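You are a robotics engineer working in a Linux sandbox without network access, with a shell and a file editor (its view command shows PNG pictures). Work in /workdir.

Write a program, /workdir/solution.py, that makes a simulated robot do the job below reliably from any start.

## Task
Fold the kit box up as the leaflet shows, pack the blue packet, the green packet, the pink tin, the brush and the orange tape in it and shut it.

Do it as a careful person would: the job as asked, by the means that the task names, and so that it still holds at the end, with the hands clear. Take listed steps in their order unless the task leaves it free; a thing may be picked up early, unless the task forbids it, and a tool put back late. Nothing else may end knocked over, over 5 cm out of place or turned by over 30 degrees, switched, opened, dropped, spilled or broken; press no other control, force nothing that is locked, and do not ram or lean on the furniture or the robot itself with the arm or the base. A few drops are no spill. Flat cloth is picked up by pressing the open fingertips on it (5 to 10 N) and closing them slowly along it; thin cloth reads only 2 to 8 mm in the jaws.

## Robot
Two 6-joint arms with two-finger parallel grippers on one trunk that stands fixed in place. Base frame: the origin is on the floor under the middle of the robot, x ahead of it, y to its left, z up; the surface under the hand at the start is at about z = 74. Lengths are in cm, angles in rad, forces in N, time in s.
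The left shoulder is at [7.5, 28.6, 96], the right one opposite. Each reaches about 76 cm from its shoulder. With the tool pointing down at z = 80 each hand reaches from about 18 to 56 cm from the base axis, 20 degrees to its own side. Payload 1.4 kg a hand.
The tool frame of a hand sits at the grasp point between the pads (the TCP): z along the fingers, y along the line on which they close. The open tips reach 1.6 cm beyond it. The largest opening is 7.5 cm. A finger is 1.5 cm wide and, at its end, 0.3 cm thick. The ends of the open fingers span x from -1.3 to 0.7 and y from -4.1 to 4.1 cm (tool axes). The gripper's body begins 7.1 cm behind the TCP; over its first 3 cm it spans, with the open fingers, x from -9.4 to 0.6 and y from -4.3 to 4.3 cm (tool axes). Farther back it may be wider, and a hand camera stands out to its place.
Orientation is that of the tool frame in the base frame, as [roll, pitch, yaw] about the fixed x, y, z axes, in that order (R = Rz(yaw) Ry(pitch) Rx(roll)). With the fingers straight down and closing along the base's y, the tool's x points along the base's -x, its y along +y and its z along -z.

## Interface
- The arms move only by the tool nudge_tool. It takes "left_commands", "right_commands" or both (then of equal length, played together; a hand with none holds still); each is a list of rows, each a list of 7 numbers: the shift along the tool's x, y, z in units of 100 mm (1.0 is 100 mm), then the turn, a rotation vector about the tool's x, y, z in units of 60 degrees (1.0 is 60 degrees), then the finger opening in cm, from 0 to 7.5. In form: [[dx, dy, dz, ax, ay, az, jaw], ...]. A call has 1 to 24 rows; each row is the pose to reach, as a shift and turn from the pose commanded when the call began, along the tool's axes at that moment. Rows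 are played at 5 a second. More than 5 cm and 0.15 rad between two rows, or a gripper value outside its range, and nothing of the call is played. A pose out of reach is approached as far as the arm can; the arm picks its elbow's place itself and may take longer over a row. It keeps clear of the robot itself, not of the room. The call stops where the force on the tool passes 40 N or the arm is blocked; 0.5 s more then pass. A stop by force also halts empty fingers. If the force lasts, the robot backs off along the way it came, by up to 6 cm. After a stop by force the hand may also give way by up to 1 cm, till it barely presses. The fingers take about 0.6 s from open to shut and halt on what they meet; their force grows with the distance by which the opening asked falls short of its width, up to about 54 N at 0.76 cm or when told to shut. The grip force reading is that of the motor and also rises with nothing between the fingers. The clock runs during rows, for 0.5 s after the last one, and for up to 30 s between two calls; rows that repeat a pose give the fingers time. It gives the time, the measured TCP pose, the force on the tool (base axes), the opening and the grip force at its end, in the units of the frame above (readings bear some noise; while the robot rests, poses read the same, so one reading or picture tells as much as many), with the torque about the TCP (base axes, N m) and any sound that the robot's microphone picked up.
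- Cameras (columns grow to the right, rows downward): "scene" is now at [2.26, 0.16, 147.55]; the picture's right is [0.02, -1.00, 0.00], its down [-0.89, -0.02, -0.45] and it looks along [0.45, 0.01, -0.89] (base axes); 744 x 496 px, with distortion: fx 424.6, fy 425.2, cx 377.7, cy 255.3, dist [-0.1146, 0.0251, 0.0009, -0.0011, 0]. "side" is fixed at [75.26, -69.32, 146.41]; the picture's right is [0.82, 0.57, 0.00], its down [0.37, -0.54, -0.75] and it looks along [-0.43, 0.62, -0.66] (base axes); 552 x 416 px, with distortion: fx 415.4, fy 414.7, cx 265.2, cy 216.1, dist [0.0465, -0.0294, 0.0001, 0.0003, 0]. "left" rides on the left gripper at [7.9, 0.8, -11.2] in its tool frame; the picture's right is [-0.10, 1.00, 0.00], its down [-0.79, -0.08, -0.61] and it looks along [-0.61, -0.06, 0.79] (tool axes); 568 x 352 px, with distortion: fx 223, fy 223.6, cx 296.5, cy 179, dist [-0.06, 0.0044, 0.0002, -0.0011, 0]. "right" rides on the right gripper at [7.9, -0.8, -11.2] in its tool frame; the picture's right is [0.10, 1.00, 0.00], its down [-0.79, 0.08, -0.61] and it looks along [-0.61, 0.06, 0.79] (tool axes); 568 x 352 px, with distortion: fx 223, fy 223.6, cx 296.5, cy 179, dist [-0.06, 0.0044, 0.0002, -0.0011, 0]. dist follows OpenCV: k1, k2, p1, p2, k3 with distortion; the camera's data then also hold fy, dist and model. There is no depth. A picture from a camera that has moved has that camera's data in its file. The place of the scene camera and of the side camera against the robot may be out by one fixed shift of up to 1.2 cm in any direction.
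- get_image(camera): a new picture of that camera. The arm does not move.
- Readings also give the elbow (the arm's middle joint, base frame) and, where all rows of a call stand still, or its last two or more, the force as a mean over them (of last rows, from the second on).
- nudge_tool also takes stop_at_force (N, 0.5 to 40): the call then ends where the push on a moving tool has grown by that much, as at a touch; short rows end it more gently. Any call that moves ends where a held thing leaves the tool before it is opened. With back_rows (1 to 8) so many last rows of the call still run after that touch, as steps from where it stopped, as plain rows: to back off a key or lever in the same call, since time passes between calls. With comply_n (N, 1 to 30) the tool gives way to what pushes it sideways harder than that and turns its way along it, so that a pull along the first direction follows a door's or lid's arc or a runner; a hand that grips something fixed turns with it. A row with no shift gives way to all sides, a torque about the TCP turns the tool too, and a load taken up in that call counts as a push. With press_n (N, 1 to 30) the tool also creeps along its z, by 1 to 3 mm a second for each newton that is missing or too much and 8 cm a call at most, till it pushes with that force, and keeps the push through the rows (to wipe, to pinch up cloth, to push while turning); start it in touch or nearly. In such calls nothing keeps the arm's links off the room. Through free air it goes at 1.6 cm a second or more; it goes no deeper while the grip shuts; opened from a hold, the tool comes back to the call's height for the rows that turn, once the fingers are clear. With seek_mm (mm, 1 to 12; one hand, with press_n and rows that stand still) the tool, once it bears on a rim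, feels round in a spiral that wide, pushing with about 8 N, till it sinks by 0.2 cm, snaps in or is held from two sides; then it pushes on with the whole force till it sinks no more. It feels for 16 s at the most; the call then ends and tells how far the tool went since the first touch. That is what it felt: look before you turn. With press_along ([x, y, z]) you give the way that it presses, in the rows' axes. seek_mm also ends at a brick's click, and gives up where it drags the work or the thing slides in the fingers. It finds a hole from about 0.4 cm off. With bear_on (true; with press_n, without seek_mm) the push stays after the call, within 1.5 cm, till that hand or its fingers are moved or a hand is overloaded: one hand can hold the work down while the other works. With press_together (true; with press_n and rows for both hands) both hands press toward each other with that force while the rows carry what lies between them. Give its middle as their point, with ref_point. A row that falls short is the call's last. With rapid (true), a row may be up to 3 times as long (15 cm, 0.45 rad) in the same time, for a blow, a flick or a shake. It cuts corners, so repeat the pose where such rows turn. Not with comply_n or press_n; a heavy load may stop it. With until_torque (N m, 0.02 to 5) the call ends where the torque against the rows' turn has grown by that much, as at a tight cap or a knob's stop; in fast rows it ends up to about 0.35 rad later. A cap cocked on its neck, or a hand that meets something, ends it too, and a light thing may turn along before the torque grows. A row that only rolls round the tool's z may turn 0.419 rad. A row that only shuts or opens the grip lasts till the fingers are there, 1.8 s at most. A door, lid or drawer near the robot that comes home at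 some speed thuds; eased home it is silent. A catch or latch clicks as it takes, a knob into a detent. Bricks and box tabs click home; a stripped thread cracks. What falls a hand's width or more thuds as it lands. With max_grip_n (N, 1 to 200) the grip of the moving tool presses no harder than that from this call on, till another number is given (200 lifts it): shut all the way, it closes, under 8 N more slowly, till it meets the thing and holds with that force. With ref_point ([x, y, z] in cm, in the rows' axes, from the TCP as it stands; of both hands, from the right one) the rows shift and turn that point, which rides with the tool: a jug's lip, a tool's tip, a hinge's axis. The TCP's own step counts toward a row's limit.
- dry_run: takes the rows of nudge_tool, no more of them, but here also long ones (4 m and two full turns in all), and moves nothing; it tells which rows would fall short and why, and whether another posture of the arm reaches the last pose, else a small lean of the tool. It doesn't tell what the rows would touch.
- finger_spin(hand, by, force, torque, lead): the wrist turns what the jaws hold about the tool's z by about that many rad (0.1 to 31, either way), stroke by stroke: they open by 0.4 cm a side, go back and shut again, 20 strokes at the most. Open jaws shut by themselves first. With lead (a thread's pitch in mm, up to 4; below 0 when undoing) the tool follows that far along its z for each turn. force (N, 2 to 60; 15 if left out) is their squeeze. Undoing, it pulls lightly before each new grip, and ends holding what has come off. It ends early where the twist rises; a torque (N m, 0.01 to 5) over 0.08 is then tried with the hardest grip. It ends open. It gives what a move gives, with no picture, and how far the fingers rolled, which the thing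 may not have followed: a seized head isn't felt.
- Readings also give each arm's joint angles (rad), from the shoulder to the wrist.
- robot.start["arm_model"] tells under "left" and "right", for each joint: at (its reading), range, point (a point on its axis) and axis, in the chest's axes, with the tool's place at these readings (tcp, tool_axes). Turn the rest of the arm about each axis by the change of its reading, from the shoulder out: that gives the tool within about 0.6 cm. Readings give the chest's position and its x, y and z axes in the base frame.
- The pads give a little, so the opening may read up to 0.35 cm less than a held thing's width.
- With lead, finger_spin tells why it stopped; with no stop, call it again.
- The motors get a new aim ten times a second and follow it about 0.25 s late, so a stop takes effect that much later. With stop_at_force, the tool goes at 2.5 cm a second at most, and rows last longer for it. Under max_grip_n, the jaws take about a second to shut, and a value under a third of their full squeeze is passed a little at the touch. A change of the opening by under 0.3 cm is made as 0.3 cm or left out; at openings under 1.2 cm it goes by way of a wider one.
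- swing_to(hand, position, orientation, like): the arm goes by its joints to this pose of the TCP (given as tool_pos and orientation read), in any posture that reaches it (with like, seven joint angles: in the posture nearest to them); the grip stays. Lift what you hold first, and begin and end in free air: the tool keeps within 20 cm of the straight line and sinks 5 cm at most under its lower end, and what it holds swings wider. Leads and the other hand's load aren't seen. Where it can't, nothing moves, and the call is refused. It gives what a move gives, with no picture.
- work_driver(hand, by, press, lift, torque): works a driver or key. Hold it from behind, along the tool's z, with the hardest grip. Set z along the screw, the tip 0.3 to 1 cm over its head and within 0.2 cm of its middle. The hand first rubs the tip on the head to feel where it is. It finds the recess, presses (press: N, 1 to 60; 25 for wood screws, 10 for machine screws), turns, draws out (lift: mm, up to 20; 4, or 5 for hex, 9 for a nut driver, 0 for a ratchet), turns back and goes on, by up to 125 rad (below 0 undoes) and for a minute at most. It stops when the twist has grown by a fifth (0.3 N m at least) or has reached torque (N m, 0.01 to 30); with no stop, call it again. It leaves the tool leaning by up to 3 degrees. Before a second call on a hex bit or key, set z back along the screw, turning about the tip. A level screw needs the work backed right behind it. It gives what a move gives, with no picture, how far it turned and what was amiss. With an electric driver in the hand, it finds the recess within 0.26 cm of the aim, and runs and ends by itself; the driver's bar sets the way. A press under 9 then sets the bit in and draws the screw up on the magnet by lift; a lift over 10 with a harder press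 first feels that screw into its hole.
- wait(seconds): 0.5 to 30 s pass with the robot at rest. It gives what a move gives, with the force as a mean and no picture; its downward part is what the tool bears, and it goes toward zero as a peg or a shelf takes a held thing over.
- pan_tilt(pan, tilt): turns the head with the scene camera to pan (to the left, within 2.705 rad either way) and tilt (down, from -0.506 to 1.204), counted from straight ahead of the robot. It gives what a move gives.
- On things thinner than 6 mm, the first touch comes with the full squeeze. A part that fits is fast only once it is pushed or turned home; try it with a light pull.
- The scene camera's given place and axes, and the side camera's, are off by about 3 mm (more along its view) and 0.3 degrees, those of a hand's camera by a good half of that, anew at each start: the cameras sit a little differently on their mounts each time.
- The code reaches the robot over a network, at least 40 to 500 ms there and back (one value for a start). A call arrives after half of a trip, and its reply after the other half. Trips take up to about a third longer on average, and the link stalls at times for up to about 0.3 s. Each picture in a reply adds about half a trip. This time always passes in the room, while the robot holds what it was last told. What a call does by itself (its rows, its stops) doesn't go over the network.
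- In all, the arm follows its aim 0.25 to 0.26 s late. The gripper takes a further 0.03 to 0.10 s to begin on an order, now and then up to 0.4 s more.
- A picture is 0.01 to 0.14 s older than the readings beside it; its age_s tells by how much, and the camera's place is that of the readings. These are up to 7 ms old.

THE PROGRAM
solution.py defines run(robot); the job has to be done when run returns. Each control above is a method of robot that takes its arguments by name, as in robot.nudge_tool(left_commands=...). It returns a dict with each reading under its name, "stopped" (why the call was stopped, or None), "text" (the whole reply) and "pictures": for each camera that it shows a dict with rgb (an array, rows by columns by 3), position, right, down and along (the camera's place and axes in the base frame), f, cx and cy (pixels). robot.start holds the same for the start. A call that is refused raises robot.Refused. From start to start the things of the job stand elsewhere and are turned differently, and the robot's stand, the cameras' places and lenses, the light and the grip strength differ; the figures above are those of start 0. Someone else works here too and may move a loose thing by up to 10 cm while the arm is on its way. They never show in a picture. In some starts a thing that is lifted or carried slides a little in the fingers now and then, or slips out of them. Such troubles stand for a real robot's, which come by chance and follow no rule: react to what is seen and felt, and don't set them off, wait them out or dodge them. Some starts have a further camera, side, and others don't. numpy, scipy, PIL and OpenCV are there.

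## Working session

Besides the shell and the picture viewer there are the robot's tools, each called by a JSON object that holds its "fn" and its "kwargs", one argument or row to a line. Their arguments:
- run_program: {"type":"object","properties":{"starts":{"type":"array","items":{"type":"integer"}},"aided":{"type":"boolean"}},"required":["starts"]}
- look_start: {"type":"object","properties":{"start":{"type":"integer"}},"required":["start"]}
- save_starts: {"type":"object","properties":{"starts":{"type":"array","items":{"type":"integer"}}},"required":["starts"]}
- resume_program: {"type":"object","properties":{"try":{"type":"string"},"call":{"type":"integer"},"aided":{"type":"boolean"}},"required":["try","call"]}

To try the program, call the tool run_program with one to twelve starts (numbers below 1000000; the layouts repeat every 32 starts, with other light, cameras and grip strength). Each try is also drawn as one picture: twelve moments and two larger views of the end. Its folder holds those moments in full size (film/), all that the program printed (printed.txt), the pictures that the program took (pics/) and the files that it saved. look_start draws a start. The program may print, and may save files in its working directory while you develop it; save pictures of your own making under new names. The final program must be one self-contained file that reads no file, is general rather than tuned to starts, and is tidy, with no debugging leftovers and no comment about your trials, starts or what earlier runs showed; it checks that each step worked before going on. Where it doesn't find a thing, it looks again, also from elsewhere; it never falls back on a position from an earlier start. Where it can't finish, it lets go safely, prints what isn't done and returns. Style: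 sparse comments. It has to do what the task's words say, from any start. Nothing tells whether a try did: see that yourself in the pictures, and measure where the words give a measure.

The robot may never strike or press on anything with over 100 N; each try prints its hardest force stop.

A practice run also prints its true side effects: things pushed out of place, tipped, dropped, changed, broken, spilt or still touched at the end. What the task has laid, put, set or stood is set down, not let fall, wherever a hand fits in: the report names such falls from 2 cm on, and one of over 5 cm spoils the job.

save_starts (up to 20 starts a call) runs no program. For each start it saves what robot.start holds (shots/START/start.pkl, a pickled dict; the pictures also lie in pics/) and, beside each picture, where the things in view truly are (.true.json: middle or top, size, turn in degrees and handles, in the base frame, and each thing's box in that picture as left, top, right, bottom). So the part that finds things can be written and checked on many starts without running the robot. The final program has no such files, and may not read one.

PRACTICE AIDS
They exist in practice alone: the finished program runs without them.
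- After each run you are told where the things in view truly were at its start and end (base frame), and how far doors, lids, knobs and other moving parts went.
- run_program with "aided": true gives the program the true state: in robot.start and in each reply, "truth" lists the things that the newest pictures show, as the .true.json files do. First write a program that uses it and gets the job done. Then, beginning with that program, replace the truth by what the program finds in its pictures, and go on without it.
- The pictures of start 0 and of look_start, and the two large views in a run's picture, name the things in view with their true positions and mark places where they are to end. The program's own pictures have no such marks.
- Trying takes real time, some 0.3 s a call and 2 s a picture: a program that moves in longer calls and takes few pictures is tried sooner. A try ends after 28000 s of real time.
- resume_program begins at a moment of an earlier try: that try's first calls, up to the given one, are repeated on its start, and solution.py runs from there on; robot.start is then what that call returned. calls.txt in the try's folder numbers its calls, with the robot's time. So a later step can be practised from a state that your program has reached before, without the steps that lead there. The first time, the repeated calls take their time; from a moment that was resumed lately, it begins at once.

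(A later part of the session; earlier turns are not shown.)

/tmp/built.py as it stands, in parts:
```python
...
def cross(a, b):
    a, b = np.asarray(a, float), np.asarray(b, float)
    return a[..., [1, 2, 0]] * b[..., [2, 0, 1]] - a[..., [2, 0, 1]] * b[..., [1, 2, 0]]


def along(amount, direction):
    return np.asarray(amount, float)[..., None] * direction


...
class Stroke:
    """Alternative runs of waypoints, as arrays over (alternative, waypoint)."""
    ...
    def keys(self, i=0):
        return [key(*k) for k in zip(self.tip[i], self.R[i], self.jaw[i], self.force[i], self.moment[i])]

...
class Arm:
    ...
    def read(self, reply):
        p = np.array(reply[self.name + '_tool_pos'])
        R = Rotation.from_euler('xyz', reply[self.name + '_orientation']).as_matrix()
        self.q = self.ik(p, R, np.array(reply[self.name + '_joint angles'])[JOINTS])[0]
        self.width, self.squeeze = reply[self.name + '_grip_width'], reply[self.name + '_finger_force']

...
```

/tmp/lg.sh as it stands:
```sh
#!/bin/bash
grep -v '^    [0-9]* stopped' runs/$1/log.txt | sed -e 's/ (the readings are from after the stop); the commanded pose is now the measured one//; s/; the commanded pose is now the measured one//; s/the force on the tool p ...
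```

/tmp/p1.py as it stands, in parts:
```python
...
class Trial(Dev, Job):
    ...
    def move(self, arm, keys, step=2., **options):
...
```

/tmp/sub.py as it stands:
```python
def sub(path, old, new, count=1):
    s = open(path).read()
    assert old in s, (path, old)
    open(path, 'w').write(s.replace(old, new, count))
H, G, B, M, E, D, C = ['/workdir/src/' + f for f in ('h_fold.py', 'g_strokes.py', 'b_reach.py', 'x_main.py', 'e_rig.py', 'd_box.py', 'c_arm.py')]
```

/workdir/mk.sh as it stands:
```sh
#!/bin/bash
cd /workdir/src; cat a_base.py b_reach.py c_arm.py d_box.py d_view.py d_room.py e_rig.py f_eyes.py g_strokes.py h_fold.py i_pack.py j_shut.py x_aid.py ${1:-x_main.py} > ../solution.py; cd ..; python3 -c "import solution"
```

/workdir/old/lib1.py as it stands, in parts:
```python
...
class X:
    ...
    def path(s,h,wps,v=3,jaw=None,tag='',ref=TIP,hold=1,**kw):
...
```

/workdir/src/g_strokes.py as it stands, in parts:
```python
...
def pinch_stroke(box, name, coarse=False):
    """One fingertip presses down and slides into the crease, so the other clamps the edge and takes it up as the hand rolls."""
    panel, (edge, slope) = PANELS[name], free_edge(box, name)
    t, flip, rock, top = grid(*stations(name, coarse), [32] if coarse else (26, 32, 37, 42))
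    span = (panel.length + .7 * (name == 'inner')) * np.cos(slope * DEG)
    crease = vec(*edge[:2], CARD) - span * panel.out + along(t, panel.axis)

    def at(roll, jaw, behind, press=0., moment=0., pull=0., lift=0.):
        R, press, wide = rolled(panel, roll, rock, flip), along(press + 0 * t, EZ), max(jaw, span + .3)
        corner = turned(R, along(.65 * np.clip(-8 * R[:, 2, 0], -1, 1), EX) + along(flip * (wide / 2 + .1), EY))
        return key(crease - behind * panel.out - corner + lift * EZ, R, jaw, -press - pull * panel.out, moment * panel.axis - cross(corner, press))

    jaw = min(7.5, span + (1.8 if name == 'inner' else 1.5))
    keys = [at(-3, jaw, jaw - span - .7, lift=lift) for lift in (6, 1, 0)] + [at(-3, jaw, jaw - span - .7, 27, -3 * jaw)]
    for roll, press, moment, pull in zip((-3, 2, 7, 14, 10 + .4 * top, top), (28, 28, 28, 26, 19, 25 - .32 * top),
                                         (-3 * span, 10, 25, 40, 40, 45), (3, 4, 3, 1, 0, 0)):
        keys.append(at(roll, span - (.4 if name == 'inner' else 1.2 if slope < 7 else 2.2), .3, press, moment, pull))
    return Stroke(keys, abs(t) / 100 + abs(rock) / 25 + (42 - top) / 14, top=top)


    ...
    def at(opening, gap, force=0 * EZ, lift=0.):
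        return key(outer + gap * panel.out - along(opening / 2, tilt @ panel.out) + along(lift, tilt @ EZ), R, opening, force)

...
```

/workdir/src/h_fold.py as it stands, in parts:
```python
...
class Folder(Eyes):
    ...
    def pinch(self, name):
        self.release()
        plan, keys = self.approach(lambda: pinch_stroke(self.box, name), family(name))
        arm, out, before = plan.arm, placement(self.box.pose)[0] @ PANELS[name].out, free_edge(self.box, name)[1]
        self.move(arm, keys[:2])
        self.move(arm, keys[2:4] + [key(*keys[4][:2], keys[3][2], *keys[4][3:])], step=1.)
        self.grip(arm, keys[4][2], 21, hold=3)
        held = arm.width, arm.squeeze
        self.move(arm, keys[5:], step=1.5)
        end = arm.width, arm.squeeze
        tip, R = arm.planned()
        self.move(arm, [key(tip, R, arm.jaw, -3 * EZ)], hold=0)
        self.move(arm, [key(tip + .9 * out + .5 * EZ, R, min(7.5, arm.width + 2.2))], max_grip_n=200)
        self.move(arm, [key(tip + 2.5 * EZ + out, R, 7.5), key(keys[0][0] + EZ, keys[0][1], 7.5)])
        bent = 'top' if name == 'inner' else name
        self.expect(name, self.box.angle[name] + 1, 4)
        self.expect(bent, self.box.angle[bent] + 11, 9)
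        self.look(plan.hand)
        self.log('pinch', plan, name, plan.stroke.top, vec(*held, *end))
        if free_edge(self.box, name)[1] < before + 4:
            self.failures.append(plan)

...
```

{"fn": "resume_program", "kwargs": {
  "try": "074_start14",
  "call": 146,
  "aided": true
}}

```text
start 14: the program ran to its end; ended at 336 s after 27 calls; force stops 0; side effects: none; picture: runs/086_start14/film.png
truly, at the start (base frame, cm): kit box middle [48.4, -6.0, 74.1], turned 6.0 degrees; blue packet middle [55.9, -34.0, 74.9], turned -132.0 degrees; kit box inside top [48.3, -5.8, 74.3], turned 6.0 degrees; green packet middle [46.2, -47.1, 74.9], turned -34.0 degrees; pink tin middle [68.1, -36.1, 74.8], turned 173.0 degrees; brush middle [43.4, 50.3, 74.9], turned -57.0 degrees; orange tape middle [42.3, 34.6, 74.9], turned 94.0 degrees; kit box left lid wing middle [34.4, 16.0, 74.1], turned to 0.0 degrees (shut 90.0, open 0.0); kit box left back ear middle [34.5, 4.3, 74.1], turned to 0.0 degrees (shut 90.0, open 0.0); kit box left side middle [35.7, -7.3, 74.1], turned to 0.0 degrees (shut 90.0, open 0.0); kit box lid middle [46.1, 16.8, 74.1], turned to 0.0 degrees (shut 90.0, open 0.0); kit box back wall middle [47.2, 5.6, 74.1], turned to -0.0 degrees (shut 90.0, open 0.0); kit box lid flap middle [45.0, 27.5, 74.1], turned to 0.0 degrees (shut 90.0, open 0.0); kit box left front ear middle [36.9, -19.0, 74.1], turned to -0.0 degrees (shut 90.0, open 0.0); kit box right lid wing middle [57.7, 18.3, 74.1], turned to 0.0 degrees (shut 90.0, open 0.0); kit box inner wall middle [50.1, -23.4, 74.1], turned to -0.0 degrees (shut 90.0, open 0.0)
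truly, at the end (base frame, cm): kit box middle [45.1, -5.7, 74.1], turned 28.0 degrees; blue packet middle [55.9, -34.0, 74.9], turned -132.0 degrees; kit box inside top [45.0, -5.6, 74.3], turned 28.0 degrees; green packet middle [46.2, -47.1, 74.9], turned -34.0 degrees; pink tin middle [68.1, -36.1, 74.8], turned 173.0 degrees; brush middle [43.4, 50.3, 74.9], turned -57.0 degrees; orange tape middle [42.3, 34.6, 74.9], turned 94.0 degrees; kit box right back ear middle [50.8, 10.6, 74.5], turned to 0.8 degrees (shut 90.0, open 0.0); kit box right side middle [56.3, 0.3, 74.4], turned to 6.6 degrees (shut 90.0, open 0.0); kit box back wall middle [39.6, 4.6, 74.2], turned to 0.0 degrees (shut 90.0, open 0.0); kit box right lid wing middle [44.4, 20.3, 74.2], turned to 0.3 degrees (shut 90.0, open 0.0); kit box right front ear middle [61.8, -10.1, 74.5], turned to 0.9 degrees (shut 90.0, open 0.0); kit box lid middle [34.3, 14.5, 74.2], turned to -0.0 degrees (shut 90.0, open 0.0); kit box front wall middle [50.7, -16.1, 74.2], turned to 0.2 degrees (shut 90.0, open 0.0); kit box left back ear middle [29.6, -0.8, 76.4], turned to 0.2 degrees (shut 90.0, open 0.0); kit box left side middle [35.1, -11.1, 76.4], turned to 61.2 degrees (shut 90.0, open 0.0)
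truly, parts that move: kit box left lid wing turns from 90 (shut) to 0 (open) degrees: 0 at the start, 0 to 0.1 on the way, 0.1 at the end; kit box left back ear turns from 90 (shut) to 0 (open) degrees: 0 at the start, 0 to 0.2 on the way, 0.2 at the end; kit box left side turns from 90 (shut) to 0 (open) degrees: 0 at the start, 0 to 61.3 on the way, 61.2 at the end; kit box lid turns from 90 (shut) to 0 (open) degrees: 0 at the start, -0.2 to 0.1 on the way, -0 at the end; kit box back wall turns from 90 (shut) to 0 (open) degrees: -0 at the start, -0.2 to 0.2 on the way, 0 at the end; kit box lid flap turns from 90 (shut) to 0 (open) degrees: 0 at the start, 0 to 0 on the way, 0 at the end; kit box left front ear turns from 90 (shut) to 0 (open) degrees: -0 at the start, -0 to -0 on the way, 0 at the end; kit box right lid wing turns from 90 (shut) to 0 (open) degrees: 0 at the start, 0 to 0.3 on the way, 0.3 at the end
```

```bash
cd /workdir; /tmp/lg.sh 086_start14 220 | head -24
```

```text
152 side 0 foot [9.21, 0.92] edge [15.71, 0.54] roll -3.4 foot [9.23, 0.94] edge [15.73, 0.51] roll -3.8 w 6.51/6.55 sq 0 F [0.2 0.3 0.2]
154 side 0 foot [8.87, -0.69] edge [15.34, -0.96] roll -2.4 foot [9.07, -0.02] edge [15.53, -0.23] roll -1.8 w 6.47/6.55 sq 0 F [-0.4 -0.9 -25.1]
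157 side 6 foot [9.91, -0.63] edge [14.8, -0.46] roll 2.0 foot [10.21, -0.24] edge [15.1, -0.05] roll 2.2 w 4.89/3.85 sq 19 F [-0.8 -0.7 -25 ]
159 side 11 foot [10.08, -0.6] edge [14.7, -0.01] roll 7.3 foot [10.36, 0.01] edge [14.98, 0.65] roll 7.9 w 4.66/3.85 sq 20 F [0.4 -0.6 -24.7]
161 side 17 foot [10.03, -0.5] edge [14.56, 0.61] roll 13.7 foot [10.38, 0.03] edge [14.9, 1.17] roll 14.3 w 4.66/3.85 sq 18 F [2.1 -0.4 -22.2]
163 side 3 foot [10.41, -0.1] edge [14.0, 1.7] roll 26.6 foot [10.75, 0.15] edge [14.31, 1.99] roll 27.2 w 4.01/3.85 sq 0 F [1 0.1 -14.9]
165 side 5 foot [10.38, 0.15] edge [13.13, 2.58] roll 41.4 foot [10.7, 0.39] edge [13.47, 2.8] roll 41.1 w 3.67/3.85 sq 0 F [-0.6 1 -6.6]
167 side 5 foot [10.49, 0.26] edge [13.27, 2.74] roll 41.8 foot [10.61, 0.44] edge [13.41, 2.9] roll 41.4 w 3.72/3.85 sq 0 F [-0.6 0.1 -2.3]
169 side 7 foot [10.51, 0.53] edge [14.92, 4.44] roll 41.6 foot [10.92, 0.71] edge [15.37, 4.59] roll 41.2 w 5.90/5.92 sq 0 F [-0.1 -0.1 0.4]
171 side 7 foot [9.02, 6.97] edge [16.47, 6.54] roll -3.4 foot [9.25, 7.11] edge [16.69, 6.63] roll -3.6 w 7.46/7.50 sq 0 F [-0.3 -0.2 0.9]
173 334s pinch l m0.4 side+ [42.] [4.9 17.4 3.7 0.1] | [44 -5 29.] [-0.6 0.5 0.7] s+ 8/7 s- 61/61
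```

```bash
cd /workdir; cat > /tmp/e.py <<'EOF'
import sys; sys.path.append('/tmp')
from sub import *
s=open(G).read()
a=s.index("    for roll, press, moment, pull in zip((-3, 2, 7, 14"); b=s.index("    return Stroke(keys, abs(t) / 100 + abs(rock) / 25 + (42 - top)")
new='''    ask, half = span - (.4 if name == 'inner' else 1.3 if slope < 7 else 2.2), 7 + top / 2
    for roll, press, moment, pull in ((-3, 28, -3 * span, 3), (2, 28, 10, 4), (7, 28, 25, 3), (14, 27, 40, 0),
                                      (half, 30 - .2 * half, 40, -.18 * half), (top, 30 - .2 * top, 45, -.18 * top)):
        keys.append(at(roll, ask, .3, press, moment, pull))
'''
s=s[:a]+new+s[b:]
s=s.replace("-press - pull * panel.out, moment * panel.axis - cross(corner, press))","-press - along(pull, panel.out), moment * panel.axis - cross(corner, press + along(np.minimum(pull, 0), panel.out)))")
open(G,'w').write(s)
EOF
python3 /tmp/e.py; sed -i 's/for part in \[keys\] if len(keys) < 4 else .*/for part in [keys]:/' /tmp/p1.py; ./mk.sh /tmp/p1.py
```

```text
(no output)
```

{"fn": "resume_program", "kwargs": {
  "try": "074_start14",
  "call": 146,
  "aided": true
}}

```text
start 14: the program ran to its end; ended at 328 s after 19 calls; force stops 0; side effects: none; picture: runs/087_start14/film.png
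truly, at the start (base frame, cm): kit box middle [48.4, -6.0, 74.1], turned 6.0 degrees; blue packet middle [55.9, -34.0, 74.9], turned -132.0 degrees; kit box inside top [48.3, -5.8, 74.3], turned 6.0 degrees; green packet middle [46.2, -47.1, 74.9], turned -34.0 degrees; pink tin middle [68.1, -36.1, 74.8], turned 173.0 degrees; brush middle [43.4, 50.3, 74.9], turned -57.0 degrees; orange tape middle [42.3, 34.6, 74.9], turned 94.0 degrees; kit box left lid wing middle [34.4, 16.0, 74.1], turned to 0.0 degrees (shut 90.0, open 0.0); kit box left back ear middle [34.5, 4.3, 74.1], turned to 0.0 degrees (shut 90.0, open 0.0); kit box left side middle [35.7, -7.3, 74.1], turned to 0.0 degrees (shut 90.0, open 0.0); kit box lid middle [46.1, 16.8, 74.1], turned to 0.0 degrees (shut 90.0, open 0.0); kit box back wall middle [47.2, 5.6, 74.1], turned to -0.0 degrees (shut 90.0, open 0.0); kit box lid flap middle [45.0, 27.5, 74.1], turned to 0.0 degrees (shut 90.0, open 0.0); kit box left front ear middle [36.9, -19.0, 74.1], turned to -0.0 degrees (shut 90.0, open 0.0); kit box right lid wing middle [57.7, 18.3, 74.1], turned to 0.0 degrees (shut 90.0, open 0.0); kit box inner wall middle [50.1, -23.4, 74.1], turned to -0.0 degrees (shut 90.0, open 0.0)
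truly, at the end (base frame, cm): kit box middle [45.2, -5.8, 74.1], turned 28.0 degrees; blue packet middle [55.9, -34.0, 74.9], turned -132.0 degrees; kit box inside top [45.1, -5.6, 74.3], turned 28.0 degrees; green packet middle [46.2, -47.1, 74.9], turned -34.0 degrees; pink tin middle [68.1, -36.1, 74.8], turned 173.0 degrees; brush middle [43.4, 50.3, 74.9], turned -57.0 degrees; orange tape middle [42.3, 34.6, 74.9], turned 94.0 degrees; kit box right back ear middle [50.9, 10.5, 74.2], turned to 0.8 degrees (shut 90.0, open 0.0); kit box right side middle [56.4, 0.2, 74.2], turned to 0.8 degrees (shut 90.0, open 0.0); kit box back wall middle [39.7, 4.6, 74.2], turned to 0.0 degrees (shut 90.0, open 0.0); kit box right lid wing middle [44.6, 20.3, 74.2], turned to 0.3 degrees (shut 90.0, open 0.0); kit box right front ear middle [62.0, -10.1, 74.2], turned to 0.9 degrees (shut 90.0, open 0.0); kit box lid middle [34.4, 14.5, 74.2], turned to -0.0 degrees (shut 90.0, open 0.0); kit box front wall middle [50.8, -16.1, 74.2], turned to 0.2 degrees (shut 90.0, open 0.0); kit box left back ear middle [29.7, -0.8, 76.4], turned to 0.2 degrees (shut 90.0, open 0.0); kit box left side middle [35.2, -11.1, 76.4], turned to 61.1 degrees (shut 90.0, open 0.0)
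truly, parts that move: kit box left lid wing turns from 90 (shut) to 0 (open) degrees: 0 at the start, 0 to 0.1 on the way, 0.1 at the end; kit box left back ear turns from 90 (shut) to 0 (open) degrees: 0 at the start, 0 to 0.2 on the way, 0.2 at the end; kit box left side turns from 90 (shut) to 0 (open) degrees: 0 at the start, 0 to 61.3 on the way, 61.1 at the end; kit box lid turns from 90 (shut) to 0 (open) degrees: 0 at the start, -0.1 to 0.1 on the way, -0 at the end; kit box back wall turns from 90 (shut) to 0 (open) degrees: -0 at the start, -0.2 to 0.2 on the way, 0 at the end; kit box lid flap turns from 90 (shut) to 0 (open) degrees: 0 at the start, 0 to 0 on the way, 0 at the end; kit box left front ear turns from 90 (shut) to 0 (open) degrees: -0 at the start, -0 to -0 on the way, 0 at the end; kit box right lid wing turns from 90 (shut) to 0 (open) degrees: 0 at the start, 0 to 0.3 on the way, 0.3 at the end
```

```bash
cd /workdir; /tmp/lg.sh 087_start14 220 | head -24
```

```text
152 side 0 foot [9.22, 0.9] edge [15.71, 0.53] roll -3.3 foot [9.17, 0.9] edge [15.66, 0.48] roll -3.7 w 6.51/6.55 sq 0 F [0 0.7 1.7]
154 side 0 foot [8.88, -0.68] edge [15.34, -0.96] roll -2.5 foot [9.14, -0.22] edge [15.61, -0.49] roll -2.4 w 6.47/6.55 sq 0 F [-0.3 -0.9 -25 ]
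157 side 0 foot [10.49, -0.12] edge [13.6, 2.25] roll 37.3 foot [10.34, 0.35] edge [13.45, 2.72] roll 37.3 w 3.91/3.75 sq 0 F [6.9 0.8 -17.1]
159 side 1 foot [10.59, 0.23] edge [13.45, 2.44] roll 37.7 foot [10.45, 0.38] edge [13.32, 2.57] roll 37.3 w 3.61/3.75 sq 0 F [0.5 -0.2 -4.5]
161 side 1 foot [10.44, 0.49] edge [15.1, 3.96] roll 36.7 foot [10.63, 0.68] edge [15.32, 4.13] roll 36.3 w 5.82/5.81 sq 0 F [0.6 -0.6 -0.4]
163 side 1 foot [8.83, 6.82] edge [16.31, 6.35] roll -3.6 foot [8.96, 7.02] edge [16.45, 6.53] roll -3.8 w 7.50/7.50 sq 0 F [0.1 -0.3 0.3]
165 326s pinch l m0.5 side+ [37.] [4.9 18.3 3.9 0 ] | [45 -5 29.] [-0.6 0.5 0.6] s- 62/61
```

```bash
cd /workdir; python3 - <<'EOF'
import sys; sys.path.append('/tmp')
from sub import *
sub(H,"        self.move(arm, keys[5:], step=1.5)\n        end","        self.move(arm, keys[5:], step=.4)\n        end")
EOF
./mk.sh /tmp/p1.py
```

```text
(no output)
```

{"fn": "resume_program", "kwargs": {
  "try": "074_start14",
  "call": 146,
  "aided": true
}}

```text
start 14: the program ran to its end; ended at 331 s after 20 calls; force stops 0; side effects: none; picture: runs/088_start14/film.png
truly, at the start (base frame, cm): kit box middle [48.4, -6.0, 74.1], turned 6.0 degrees; blue packet middle [55.9, -34.0, 74.9], turned -132.0 degrees; kit box inside top [48.3, -5.8, 74.3], turned 6.0 degrees; green packet middle [46.2, -47.1, 74.9], turned -34.0 degrees; pink tin middle [68.1, -36.1, 74.8], turned 173.0 degrees; brush middle [43.4, 50.3, 74.9], turned -57.0 degrees; orange tape middle [42.3, 34.6, 74.9], turned 94.0 degrees; kit box left lid wing middle [34.4, 16.0, 74.1], turned to 0.0 degrees (shut 90.0, open 0.0); kit box left back ear middle [34.5, 4.3, 74.1], turned to 0.0 degrees (shut 90.0, open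 0.0); kit box left side middle [35.7, -7.3, 74.1], turned to 0.0 degrees (shut 90.0, open 0.0); kit box lid middle [46.1, 16.8, 74.1], turned to 0.0 degrees (shut 90.0, open 0.0); kit box back wall middle [47.2, 5.6, 74.1], turned to -0.0 degrees (shut 90.0, open 0.0); kit box lid flap middle [45.0, 27.5, 74.1], turned to 0.0 degrees (shut 90.0, open 0.0); kit box left front ear middle [36.9, -19.0, 74.1], turned to -0.0 degrees (shut 90.0, open 0.0); kit box right lid wing middle [57.7, 18.3, 74.1], turned to 0.0 degrees (shut 90.0, open 0.0); kit box inner wall middle [50.1, -23.4, 74.1], turned to -0.0 degrees (shut 90.0, open 0.0)
truly, at the end (base frame, cm): kit box middle [45.4, -5.6, 74.1], turned 29.0 degrees; blue packet middle [55.9, -34.0, 74.9], turned -132.0 degrees; kit box inside top [45.3, -5.5, 74.3], turned 29.0 degrees; green packet middle [46.2, -47.1, 74.9], turned -34.0 degrees; pink tin middle [68.1, -36.1, 74.8], turned 173.0 degrees; brush middle [43.4, 50.3, 74.9], turned -57.0 degrees; orange tape middle [42.3, 34.6, 74.9], turned 94.0 degrees; kit box right back ear middle [50.9, 10.7, 74.7], turned to 0.8 degrees (shut 90.0, open 0.0); kit box right side middle [56.5, 0.4, 74.7], turned to 12.2 degrees (shut 90.0, open 0.0); kit box back wall middle [39.8, 4.7, 74.2], turned to 0.0 degrees (shut 90.0, open 0.0); kit box right lid wing middle [44.6, 20.4, 74.2], turned to 0.3 degrees (shut 90.0, open 0.0); kit box right front ear middle [62.1, -9.9, 74.7], turned to 0.9 degrees (shut 90.0, open 0.0); kit box lid middle [34.4, 14.5, 74.2], turned to -0.0 degrees (shut 90.0, open 0.0); kit box front wall middle [51.0, -15.9, 74.2], turned to 0.2 degrees (shut 90.0, open 0.0); kit box left back ear middle [29.8, -0.8, 76.4], turned to 0.2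 degrees (shut 90.0, open 0.0); kit box left side middle [35.4, -11.1, 76.4], turned to 61.1 degrees (shut 90.0, open 0.0)
truly, parts that move: kit box left lid wing turns from 90 (shut) to 0 (open) degrees: 0 at the start, 0 to 0.1 on the way, 0.1 at the end; kit box left back ear turns from 90 (shut) to 0 (open) degrees: 0 at the start, 0 to 0.2 on the way, 0.2 at the end; kit box left side turns from 90 (shut) to 0 (open) degrees: 0 at the start, 0 to 61.3 on the way, 61.1 at the end; kit box lid turns from 90 (shut) to 0 (open) degrees: 0 at the start, -0.2 to 0.1 on the way, -0 at the end; kit box back wall turns from 90 (shut) to 0 (open) degrees: -0 at the start, -0.2 to 0.2 on the way, 0 at the end; kit box lid flap turns from 90 (shut) to 0 (open) degrees: 0 at the start, 0 to 0 on the way, 0 at the end; kit box left front ear turns from 90 (shut) to 0 (open) degrees: -0 at the start, -0 to -0 on the way, 0 at the end; kit box right lid wing turns from 90 (shut) to 0 (open) degrees: 0 at the start, 0 to 0.3 on the way, 0.3 at the end
```

```bash
cd /workdir; /tmp/lg.sh 088_start14 220 | head -24
```

```text
152 side 0 foot [9.21, 0.9] edge [15.71, 0.51] roll -3.5 foot [9.22, 0.92] edge [15.72, 0.48] roll -3.9 w 6.51/6.55 sq 0 F [0.3 0.2 -0.1]
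154 side 0 foot [8.93, -0.69] edge [15.39, -0.96] roll -2.4 foot [9.17, -0.23] edge [15.64, -0.5] roll -2.4 w 6.47/6.55 sq 0 F [-0.4 -0.9 -25 ]
158 side 40 foot [10.34, -0.04] edge [14.02, 2.72] roll 36.9 foot [10.3, 0.35] edge [13.98, 3.11] roll 36.9 w 4.60/3.75 sq 16 F [8.4 0.2 -18.6]
160 side 12 foot [10.69, 0.33] edge [13.71, 2.68] roll 37.9 foot [10.75, 0.35] edge [13.78, 2.67] roll 37.5 w 3.82/3.75 sq 0 F [-0 -0.4 -4.2]
162 side 12 foot [10.44, 0.57] edge [15.29, 4.15] roll 36.4 foot [10.66, 0.55] edge [15.53, 4.09] roll 36.0 w 6.03/6.02 sq 0 F [-0.3 -0.1 1 ]
164 side 12 foot [8.86, 7.07] edge [16.34, 6.67] roll -3.1 foot [8.8, 7.25] edge [16.29, 6.81] roll -3.3 w 7.50/7.50 sq 0 F [-0.4 0.7 3.5]
166 329s pinch l m0.5 side+ [37.] [4.9 17.9 4.6 16.2] | [45 -5 29.] [-0.6 0.5 0 ] s+ 13/12 s- 61/61
```

```bash
cd /workdir; ls; wc -l src/*; cat mk.sh; ls runs | tail -5
```

```text
an10.py
an9.py
box.py
cam.py
ck
data.py
fit0.py
mk.sh
mock.py
mont.py
old
pics
runs
shots
solution.py
src
start0
v
    90 src/a_base.py
   134 src/b_reach.py
   126 src/c_arm.py
    94 src/d_box.py
   167 src/d_room.py
   174 src/d_view.py
   215 src/e_rig.py
   204 src/f_eyes.py
   320 src/g_strokes.py
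   372 src/h_fold.py
   159 src/i_pack.py
   104 src/j_shut.py
   109 src/x_aid.py
    39 src/x_eyes.py
    19 src/x_main.py
  2326 total
#!/bin/bash
cd /workdir/src; cat a_base.py b_reach.py c_arm.py d_box.py d_view.py d_room.py e_rig.py f_eyes.py g_strokes.py h_fold.py i_pack.py j_shut.py x_aid.py ${1:-x_main.py} > ../solution.py; cd ..; python3 -c "import solution"
084_start14
085_start14
086_start14
087_start14
088_start14
```

```bash
cd /workdir; cat src/h_fold.py
```

```text
# ---------------------------------------------------------------- folding

SIDES, WINGS, EARS = ['side+', 'side-'], ['wing+', 'wing-'], ['back ear+', 'back ear-', 'front ear+', 'front ear-']


class Folder(Eyes):
    """Folds the blank up into an open box."""

    def plan(self, stroke, skip=(), others=None, hands=HANDS, paired=False):
        return self.choose(stroke.moved(*placement(self.box.pose)), self.obstacles(skip), others, hands, paired and others is not None)

    def approach(self, make, skip=(), plan=None, others=None, hands=HANDS):
        """Go to a stroke's first waypoint and look from there; gives its waypoints as the box then lies."""
        for attempt in range(3):
            plan = plan or self.plan(make(), skip, others, hands)
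            if plan.margin < -.6:
                raise Cramped('no posture for the stroke')
            self.begin(plan)
            before = self.box.rims(), self.box.pose.copy()
            self.look(plan.hand)
            if norm(self.box.world(self.box.rims()) - self.box.world(*before)).max() < 1.5:
                return plan, self.again(plan, make())
            plan = None
        raise Trouble('the box keeps moving')

    def again(self, plan, stroke):
        return stroke.moved(*placement(self.box.pose)).keys(plan.index)

    def ease(self, strokes, poses):
        """For each pose of the box: the margin that the best alternative of the hardest stroke has."""
        R, t = spin(EZ, poses[:, 2])[:, None, None], np.c_[poses[:, :2], np.full(len(poses), TABLE)][:, None, None]
        worst = np.full(len(poses), 9.)
        for s in strokes:
            tip, tool, force, best = turned(R, s.tip) + t, R @ s.R, turned(R, s.force), np.full(len(poses), -9.)
            jaw = np.broadcast_to(s.jaw, tip.shape[:-1])
            for side in {1, -1} - {-np.sign(s.end[0] * np.cos(self.box.pose[2]))}:
                q, spare, forearm = posture(side, tip, tool)
                *aim, twist = strained(tip, tool, force)
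                margin = np.minimum.reduce([spare - 1, posture(side, *aim)[1] - 1, (.24 - twist) * 40]).min(2)
                margin = np.minimum(margin, np.minimum(2 * floor_gap(tip, tool, jaw).min(2) + 1, (1.3 - abs(np.diff(q, axis=2)).max((2, 3))) * 6))
                margin = np.minimum(margin, self.room.footing(tip, tool, jaw, force))
                k = margin > -3
                balls = covering(tip[k], tool[k], jaw[k], forearm[k])
                margin[k] = np.minimum(margin[k], np.minimum(2 * plate_gap(balls) - .8, self.room.gap(balls)).min(1, initial=9))
                best = np.maximum(best, margin.max(1))
            worst = np.minimum(worst, best)
        return worst

    def contents(self):
        return [name for name, pose in self.room.items.items() if (abs(self.box.local(pose * vec(1, 1, 0))[:2]) < (10, 9)).all()]

    def handles(self):
        return [n for n in ('side+', 'side-', 'front') if self.box.angle[n] > 55 and (n != 'front' or self.tucked)]

    def suit(self, *strokes):
        """Slide the box to where the strokes can be played, unless they can where it is."""
        for attempt in range(3):
            cramped, self.cramped = self.cramped, False
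            here = -9. if cramped else self.ease(strokes, self.box.pose[None])[0]
            if here > .6 - .3 * attempt:
                return
            steps = np.array(grid(np.arange(-12, 13, 2), np.arange(-9, 10, 3), np.arange(-24, 25, 8) * DEG if self.handles() else [0])).T
            poses, rims, contents = self.box.pose + steps, self.box.rims(), self.contents()
            poise, room = np.array([(self.room.poise(points, pose, contents), self.room.fit(points, contents))
                                    for pose in poses for points in [self.box.world(rims, pose)]]).T
            way = norm(steps * vec(1, 1, 20))
            allowed = (poise >= 0) & (room >= min(0., room[way.argmin()])) | (way == 0)
            keep, room = np.argsort(way + 1e3 * ~allowed)[:min(260, allowed.sum())], np.minimum(room, poise + 1)
            ease = self.ease(strokes, poses[keep])
            astray = np.hypot(poses[keep, 1] + 2 * np.cos(poses[keep, 2]), 20 * wrap(poses[keep, 2], np.pi))
            cost = np.exp(1.5 - ease) + way[keep] / 16 + astray / 20 + .5 * np.exp(-room[keep])
            i = (cost * np.where(way[keep] < 3, 1 + 99 * cramped, 1 + cramped * self.random.random(len(keep)))).argmin()
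            if ease[i] < here + .3:
                return
            self.release()
            self.slide(poses[keep[i]])

    def slide(self, goal):
        start, (R1, t1) = self.box.pose.copy(), placement(goal)

        def stroke():
            R0, t0 = placement(self.box.pose)
            if self.handles():
                tip, R, rock = (np.concatenate(a) for a in zip(*[handle_keys(self.box, n) for n in self.handles()]))
                jaw, shut, cost, press, drag = 4., 0., abs(rock) / 30, 0 * EZ, 0 * EZ
            else:
                tools = leanings(20, 20, 8)
                u, v, j = grid((-4, 0, 4), (2, 7), range(len(tools)))
                tip, R = np.c_[u, v, 0 * u + CARD], tools[j.astype(int)]
                jaw = shut = 6.
                cost, press = 30 * abs(R[:, 2, 1]) + abs(u) / 4 + abs(v - 7) / 5, -6 * EZ
                drag = 3.3 * R0.T @ unit(t1 - t0 + 1e-6)
            end, Q = (tip @ R1.T + t1 - t0) @ R0, R0.T @ R1 @ R
            return Stroke([key(tip + 6 * EZ, R, jaw), key(tip, R, jaw), key(tip, R, shut, press + drag), key(end, Q, shut, press + drag),
                           key(end, Q, shut, press), key(end, Q, jaw), key(end + 6 * EZ, Q, jaw)], cost)

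        plan, keys = self.approach(stroke, skip=['side+', 'side-', 'front ear+', 'front ear-'] + family('front') if self.handles() else NAMES)
        self.move(plan.arm, keys[:2])
        if self.handles() and self.grip(plan.arm, 0) < .08:
            raise Trouble('missed the wall')
        self.move(plan.arm, keys[2:3], step=1.5)
        bias = self.settle(plan.arm, keys[3], np.zeros(3), vec(3, 3, 0))
        self.move(plan.arm, [key(keys[4][0] + bias / 3, *keys[4][1:])] + keys[5:], step=1.5)
        old, riding = Box(self.box.pose), {name: self.room.items.pop(name) for name in self.contents()}
        self.box.pose = np.array(goal)
        self.look(plan.hand, 4)
        for name, pose in riding.items():
            self.room.items.setdefault(name, vec(*self.box.world(old.local(pose * vec(1, 1, 0)))[:2], pose[2] + self.box.pose[2] - old.pose[2]))
        self.log('slide', plan, start, goal)

    def pinch(self, name):
        self.release()
        plan, keys = self.approach(lambda: pinch_stroke(self.box, name), family(name))
        arm, out, before = plan.arm, placement(self.box.pose)[0] @ PANELS[name].out, free_edge(self.box, name)[1]
        self.move(arm, keys[:2])
        self.move(arm, keys[2:4] + [key(*keys[4][:2], keys[3][2], *keys[4][3:])], step=1.)
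        self.grip(arm, keys[4][2], 21, hold=3)
        held = arm.width, arm.squeeze
        self.move(arm, keys[5:], step=.4)
        end = arm.width, arm.squeeze
        tip, R = arm.planned()
        self.move(arm, [key(tip, R, arm.jaw, -3 * EZ)], hold=0)
        self.move(arm, [key(tip + .9 * out + .5 * EZ, R, min(7.5, arm.width + 2.2))], max_grip_n=200)
        self.move(arm, [key(tip + 2.5 * EZ + out, R, 7.5), key(keys[0][0] + EZ, keys[0][1], 7.5)])
        bent = 'top' if name == 'inner' else name
        self.expect(name, self.box.angle[name] + 1, 4)
        self.expect(bent, self.box.angle[bent] + 11, 9)
        self.look(plan.hand)
        self.log('pinch', plan, name, plan.stroke.top, vec(*held, *end))
        if free_edge(self.box, name)[1] < before + 4:
            self.failures.append(plan)

    def capture(self, arm, keys):
        self.move(arm, keys[:2])
        self.move(arm, keys[2:4], step=1.)
        self.grip(arm, 0)
        self.move(arm, keys[4:5], step=1.)
        if arm.width < .08:
            raise Trouble('the panel is not between the fingers')

    def roll(self, name, plan):
        plan, keys = self.approach(lambda: roll_stroke(self.box, name), family(name), plan)
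        self.capture(plan.arm, keys)
        self.move(plan.arm, keys[5:8], step=1.5)
        held = plan.arm.width
        self.move(plan.arm, keys[8:])
        self.expect(name, max(self.box.angle[name], sprung(plan.stroke.top[0])))
        self.look(plan.hand)
        self.log('roll', plan, name, plan.stroke.top, held)

    def flatten(self, name):
        self.suit(flatten_stroke(self.box, name, True))
        plan, keys = self.held(lambda: flatten_stroke(self.box, name), family(name), 16, PANELS[name].crease * EY)
        self.move(plan.arm, keys[:2])
        self.move(plan.arm, keys[2:9], step=1.)
        self.move(plan.arm, keys[9:])
        for each in family(name):
            self.expect(each, *((89, 5) if each == name else (-20, 20)))
        self.look(plan.hand)
        self.log('flatten', plan, name)

    def recover(self):
        for attempt in range(3):
            for arm in sorted(self.arms.values(), key=lambda arm: arm.jaw + arm.width, reverse=True):
                self.withdraw(arm)
            try:
                return self.review()
            except (Trouble, self.robot.Refused) as trouble:
                print(f'standing back: {trouble}')

    def persist(self, what, done, step, tries, names=()):
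        """Repeat a step until it shows as done."""
        self.failures = []
        for attempt in range(tries):
            if done():
                return
            self.cramped |= self.room.poise(self.box.world(self.box.rims()), self.box.pose, self.contents()) < -1.5
            try:
                step()
            except (Trouble, self.robot.Refused) as trouble:
                print(f'{what}: {trouble}')
                self.failures += [self.last] * bool(self.last)
                self.doubt.update(dict.fromkeys(names, 20.))
                self.recover()
                self.cramped = isinstance(trouble, Cramped)
                self.log('review', None)
        if not done():
            raise Trouble(what + ' is not done')

    def fold(self, name, enough=56):
        def step():
            self.suit(*folding_strokes(self.box, name))
            plan = self.plan(roll_stroke(self.box, name), family(name)) if self.box.angle[name] > 6 else None
            if plan and plan.margin > -.3 and (plan.stroke.risk[0] < 3 or self.box.angle[name] > 30):
                self.roll(name, plan)
            else:
                self.pinch(name)
        self.persist('folding the ' + name, lambda: self.box.angle[name] > enough, step, 12, [name])

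    def partners(self, make, skip, hold, around=(), paired=False):
        """The plans for a stroke and for holding the box with the other hand meanwhile."""
        pairs = []
        for hand in HANDS:
            work = self.plan(make(), skip, hands=[hand])
            if work.margin > -.6:
                pairs.append((work, self.plan(hold(), around, work.balls(), [OTHER[hand]], paired)))
                if pairs[-1][1].margin < 1:
                    work = self.plan(make(), skip, pairs[-1][1].balls(), [hand], paired)
                    pairs.append((work, self.plan(hold(), around, work.balls(), [OTHER[hand]], paired)))
        pairs = [p for p in pairs if min(p[0].margin, p[1].margin) > -.6]
        if not pairs:
            raise Cramped('no postures for both hands')
        return min(pairs, key=lambda p: p[0].score + p[1].score)

    def bring(self, plan, make):
        """Like approach, but the other hand stays where it is."""
        if plan.margin < -.6:
            raise Cramped('no posture for the stroke')
        self.last = plan
        self.travel(plan.arm, plan.keys[0])
        self.look(plan.hand)
        return plan, self.again(plan, make())

    def held(self, make, skip, press, near):
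        """Press the box down with one hand and bring the other to the start of a stroke."""
        def hold():
            return hold_stroke(self.box, press, near)
        work, holder = self.partners(make, skip, hold)
        if holder.arm.force[2] > 1 - press or arm_gap(work.balls(), holder.arm.balls()).min() < 3:
            self.release()
            holder, keys = self.approach(hold, (), holder, work.balls(), [holder.hand])
            self.move(holder.arm, keys)
        return self.bring(work, make)

    def release(self):
        for arm in self.arms.values():
            if arm.force[2] < -1 and arm.jaw == 0 and arm.planned()[0][2] < TABLE + 4:
                tip, R = arm.planned()
                if arm.width > .08:
                    self.move(arm, [key(tip, R)])
                    self.grip(arm, 3.)
                self.move(arm, [key(tip, R, arm.jaw), key(vec(*tip[:2], TABLE + 7.5), R, arm.jaw)])

    def fold_ear(self, name, enough=79):
        def step():
            if self.cramped or self.ease([ear_stroke(self.box, name, True)], self.box.pose[None])[0] < 0:
                self.suit(ear_stroke(self.box, name, True))
            plan, keys = self.held(lambda: ear_stroke(self.box, name), family(PANELS[name].parent), 9, -1.2 * PANELS[name].crease[1] * EY)
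            self.move(plan.arm, keys[:2])
            if self.grip(plan.arm, 0) < .08:
                raise Trouble('missed the ear')
            self.move(plan.arm, keys[2:7])
            held = plan.arm.width
            self.move(plan.arm, keys[7:])
            self.expect(name, max(self.box.angle[name], sprung(plan.stroke.top[0])))
            self.look(plan.hand)
            self.log('ear', plan, name, plan.stroke.top, held)
        self.persist('folding the ' + name, lambda: self.box.angle[name] > enough, step, 6, [name])

    def raise_front(self):
        plan, keys = self.held(lambda: raise_stroke(self.box), family('front'), 16, 8 * EY)
        self.move(plan.arm, keys[:2])
        self.move(plan.arm, keys[2:7], step=1.)
        if self.grip(plan.arm, 0) < .08:
            raise Trouble('the inner wall is not between the fingers')
        self.move(plan.arm, keys[7:12], step=1.5)
        self.move(plan.arm, keys[12:])
        for name, angle, doubt in (('front', 45, 5), ('top', 46, 4), ('inner', 2, 3)):
            self.expect(name, angle, doubt)
        self.look(plan.hand)
        self.log('raise', plan)

    def tuck(self):
        plan, keys = self.held(lambda: tuck_stroke(self.box), family('front') + EARS[2:], 16, 8 * EY)
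        arm, bias, v = plan.arm, 0., placement(self.box.pose)[0][:, 1]
        self.move(arm, keys[:2])
        self.move(arm, keys[2:5])
        for tip, *rest in keys[5:7]:
            for again in range(3):
                self.move(arm, [key(tip + bias * v, *rest)], step=1.)
                miss = (tip - arm.pose()[0]) @ v
                if abs(miss) < .2:
                    break
                bias = np.clip(bias + miss, -1.5, 1.5)
        self.heard = ''
        self.move(arm, [key(tip + bias * v, *rest) for tip, *rest in keys[7:13]], step=1., hold=6, max_grip_n=200)
        self.log('tuck', plan, bias, self.box.local(arm.pose()[0]), arm.width, arm.squeeze)
        self.seat(plan, *keys[12][:2])
        clicked = 'click' in self.heard
        self.move(arm, [key(arm.pose()[0], keys[12][1])])
        self.grip(arm, 2.7 if clicked else 7.5)
        self.move(arm, [key(keys[12][0] + (7 if clicked else 9) * EZ, keys[12][1], arm.jaw)])
        for name, latched, loose in (('front', 90, 50), ('top', 80, 42), ('inner', 100, 55)):
            self.expect(name, *((latched, 6) if clicked else (loose, 15)))
        self.look(plan.hand)
        self.tucked = self.box.angle['front'] > 78 and free_edge(self.box, 'inner')[0][2] < 1.5
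        self.log('tucked', plan, clicked, self.tucked)
        if self.tucked:
            for name in family('front') + SIDES + EARS[2:]:
                self.expect(name, {'top': 80., 'inner': 100.}.get(name, 90.), FIXED)

    def seat(self, plan, foot, R):
        """Rock the squeezed wall till its tabs slide over the floor; then stroke them down into their slots."""
        arm, u = plan.arm, placement(self.box.pose)[0][:, 0]
        tip = arm.pose()[0]
        for rocking in range(7):
            if arm.width > 1.15:
                self.move(arm, [key(tip, R, 0, up * EZ, moment * u) for moment, up in ((110, 3), (-90, -5), (0, 0))], step=.5)
                self.log('rock', plan, arm.width)
        for squeeze in (9, 12, 7, 12):
            if 'click' in self.heard or not .5 < arm.width < 1.5:
                return
            self.move(arm, [key(arm.pose()[0], R)])
            self.grip(arm, 1.7)
            self.move(arm, [key(foot + 1.8 * EZ, R, 1.7)])
            self.grip(arm, 0, squeeze, hold=5)
            self.move(arm, [key(foot, R, 0, -(4 + 1.3 * squeeze) * EZ)], step=1., hold=4)
            self.log('stroke', plan, squeeze, arm.width, self.box.local(arm.pose()[0]), arm.felt())

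    def fold_front(self):
        def step():
            if self.cramped:
                self.suit(tuck_stroke(self.box, True), *[raise_stroke(self.box, True)] * int(self.box.angle['front'] < 30))
            if self.box.angle['front'] > 30:
                return self.tuck()
            if free_edge(self.box, 'inner')[1] < 10:
                return self.pinch('inner')
            self.raise_front()
        self.persist('rolling the front wall over', lambda: self.tucked, step, 14, family('front'))
        self.release()

    def crease(self, name):
        """Stand a panel up and press its crease, so that it stays upright."""
        def step():
            self.fold(name)
            self.flatten(name)
            self.pressed.add(name)
        self.persist('creasing the ' + name, lambda: name in self.pressed and self.box.angle[name] > 82, step, 4, family(name))

    def fold_up(self):
        def easiest(names):
            return sorted(names, key=lambda name: -self.ease(folding_strokes(self.box, name), self.box.pose[None])[0])

        def sides():
            for name in easiest(SIDES):
                self.fold(name)

        def flat():
            for name in SIDES:
                self.crease(name)

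        def ears():
            def step():
                self.suit(pinch_stroke(self.box, 'inner', True))
                self.pinch('inner')
            self.persist('lifting the inner wall', lambda: free_edge(self.box, 'inner')[1] > 12, step, 9)
            self.suit(*[ear_stroke(self.box, name, True) for name in EARS])
            for name in EARS:
                self.fold_ear(name)

        def flaps():
            for name in easiest(WINGS):
                self.fold(name)
            self.fold('flap', 48)

        def wings():
            for name in WINGS:
                self.crease(name)
            self.release()

        return [('sides', sides), ('flat', flat), ('ears', ears), ('front', self.fold_front), ('flaps', flaps), ('wings', wings)]
```

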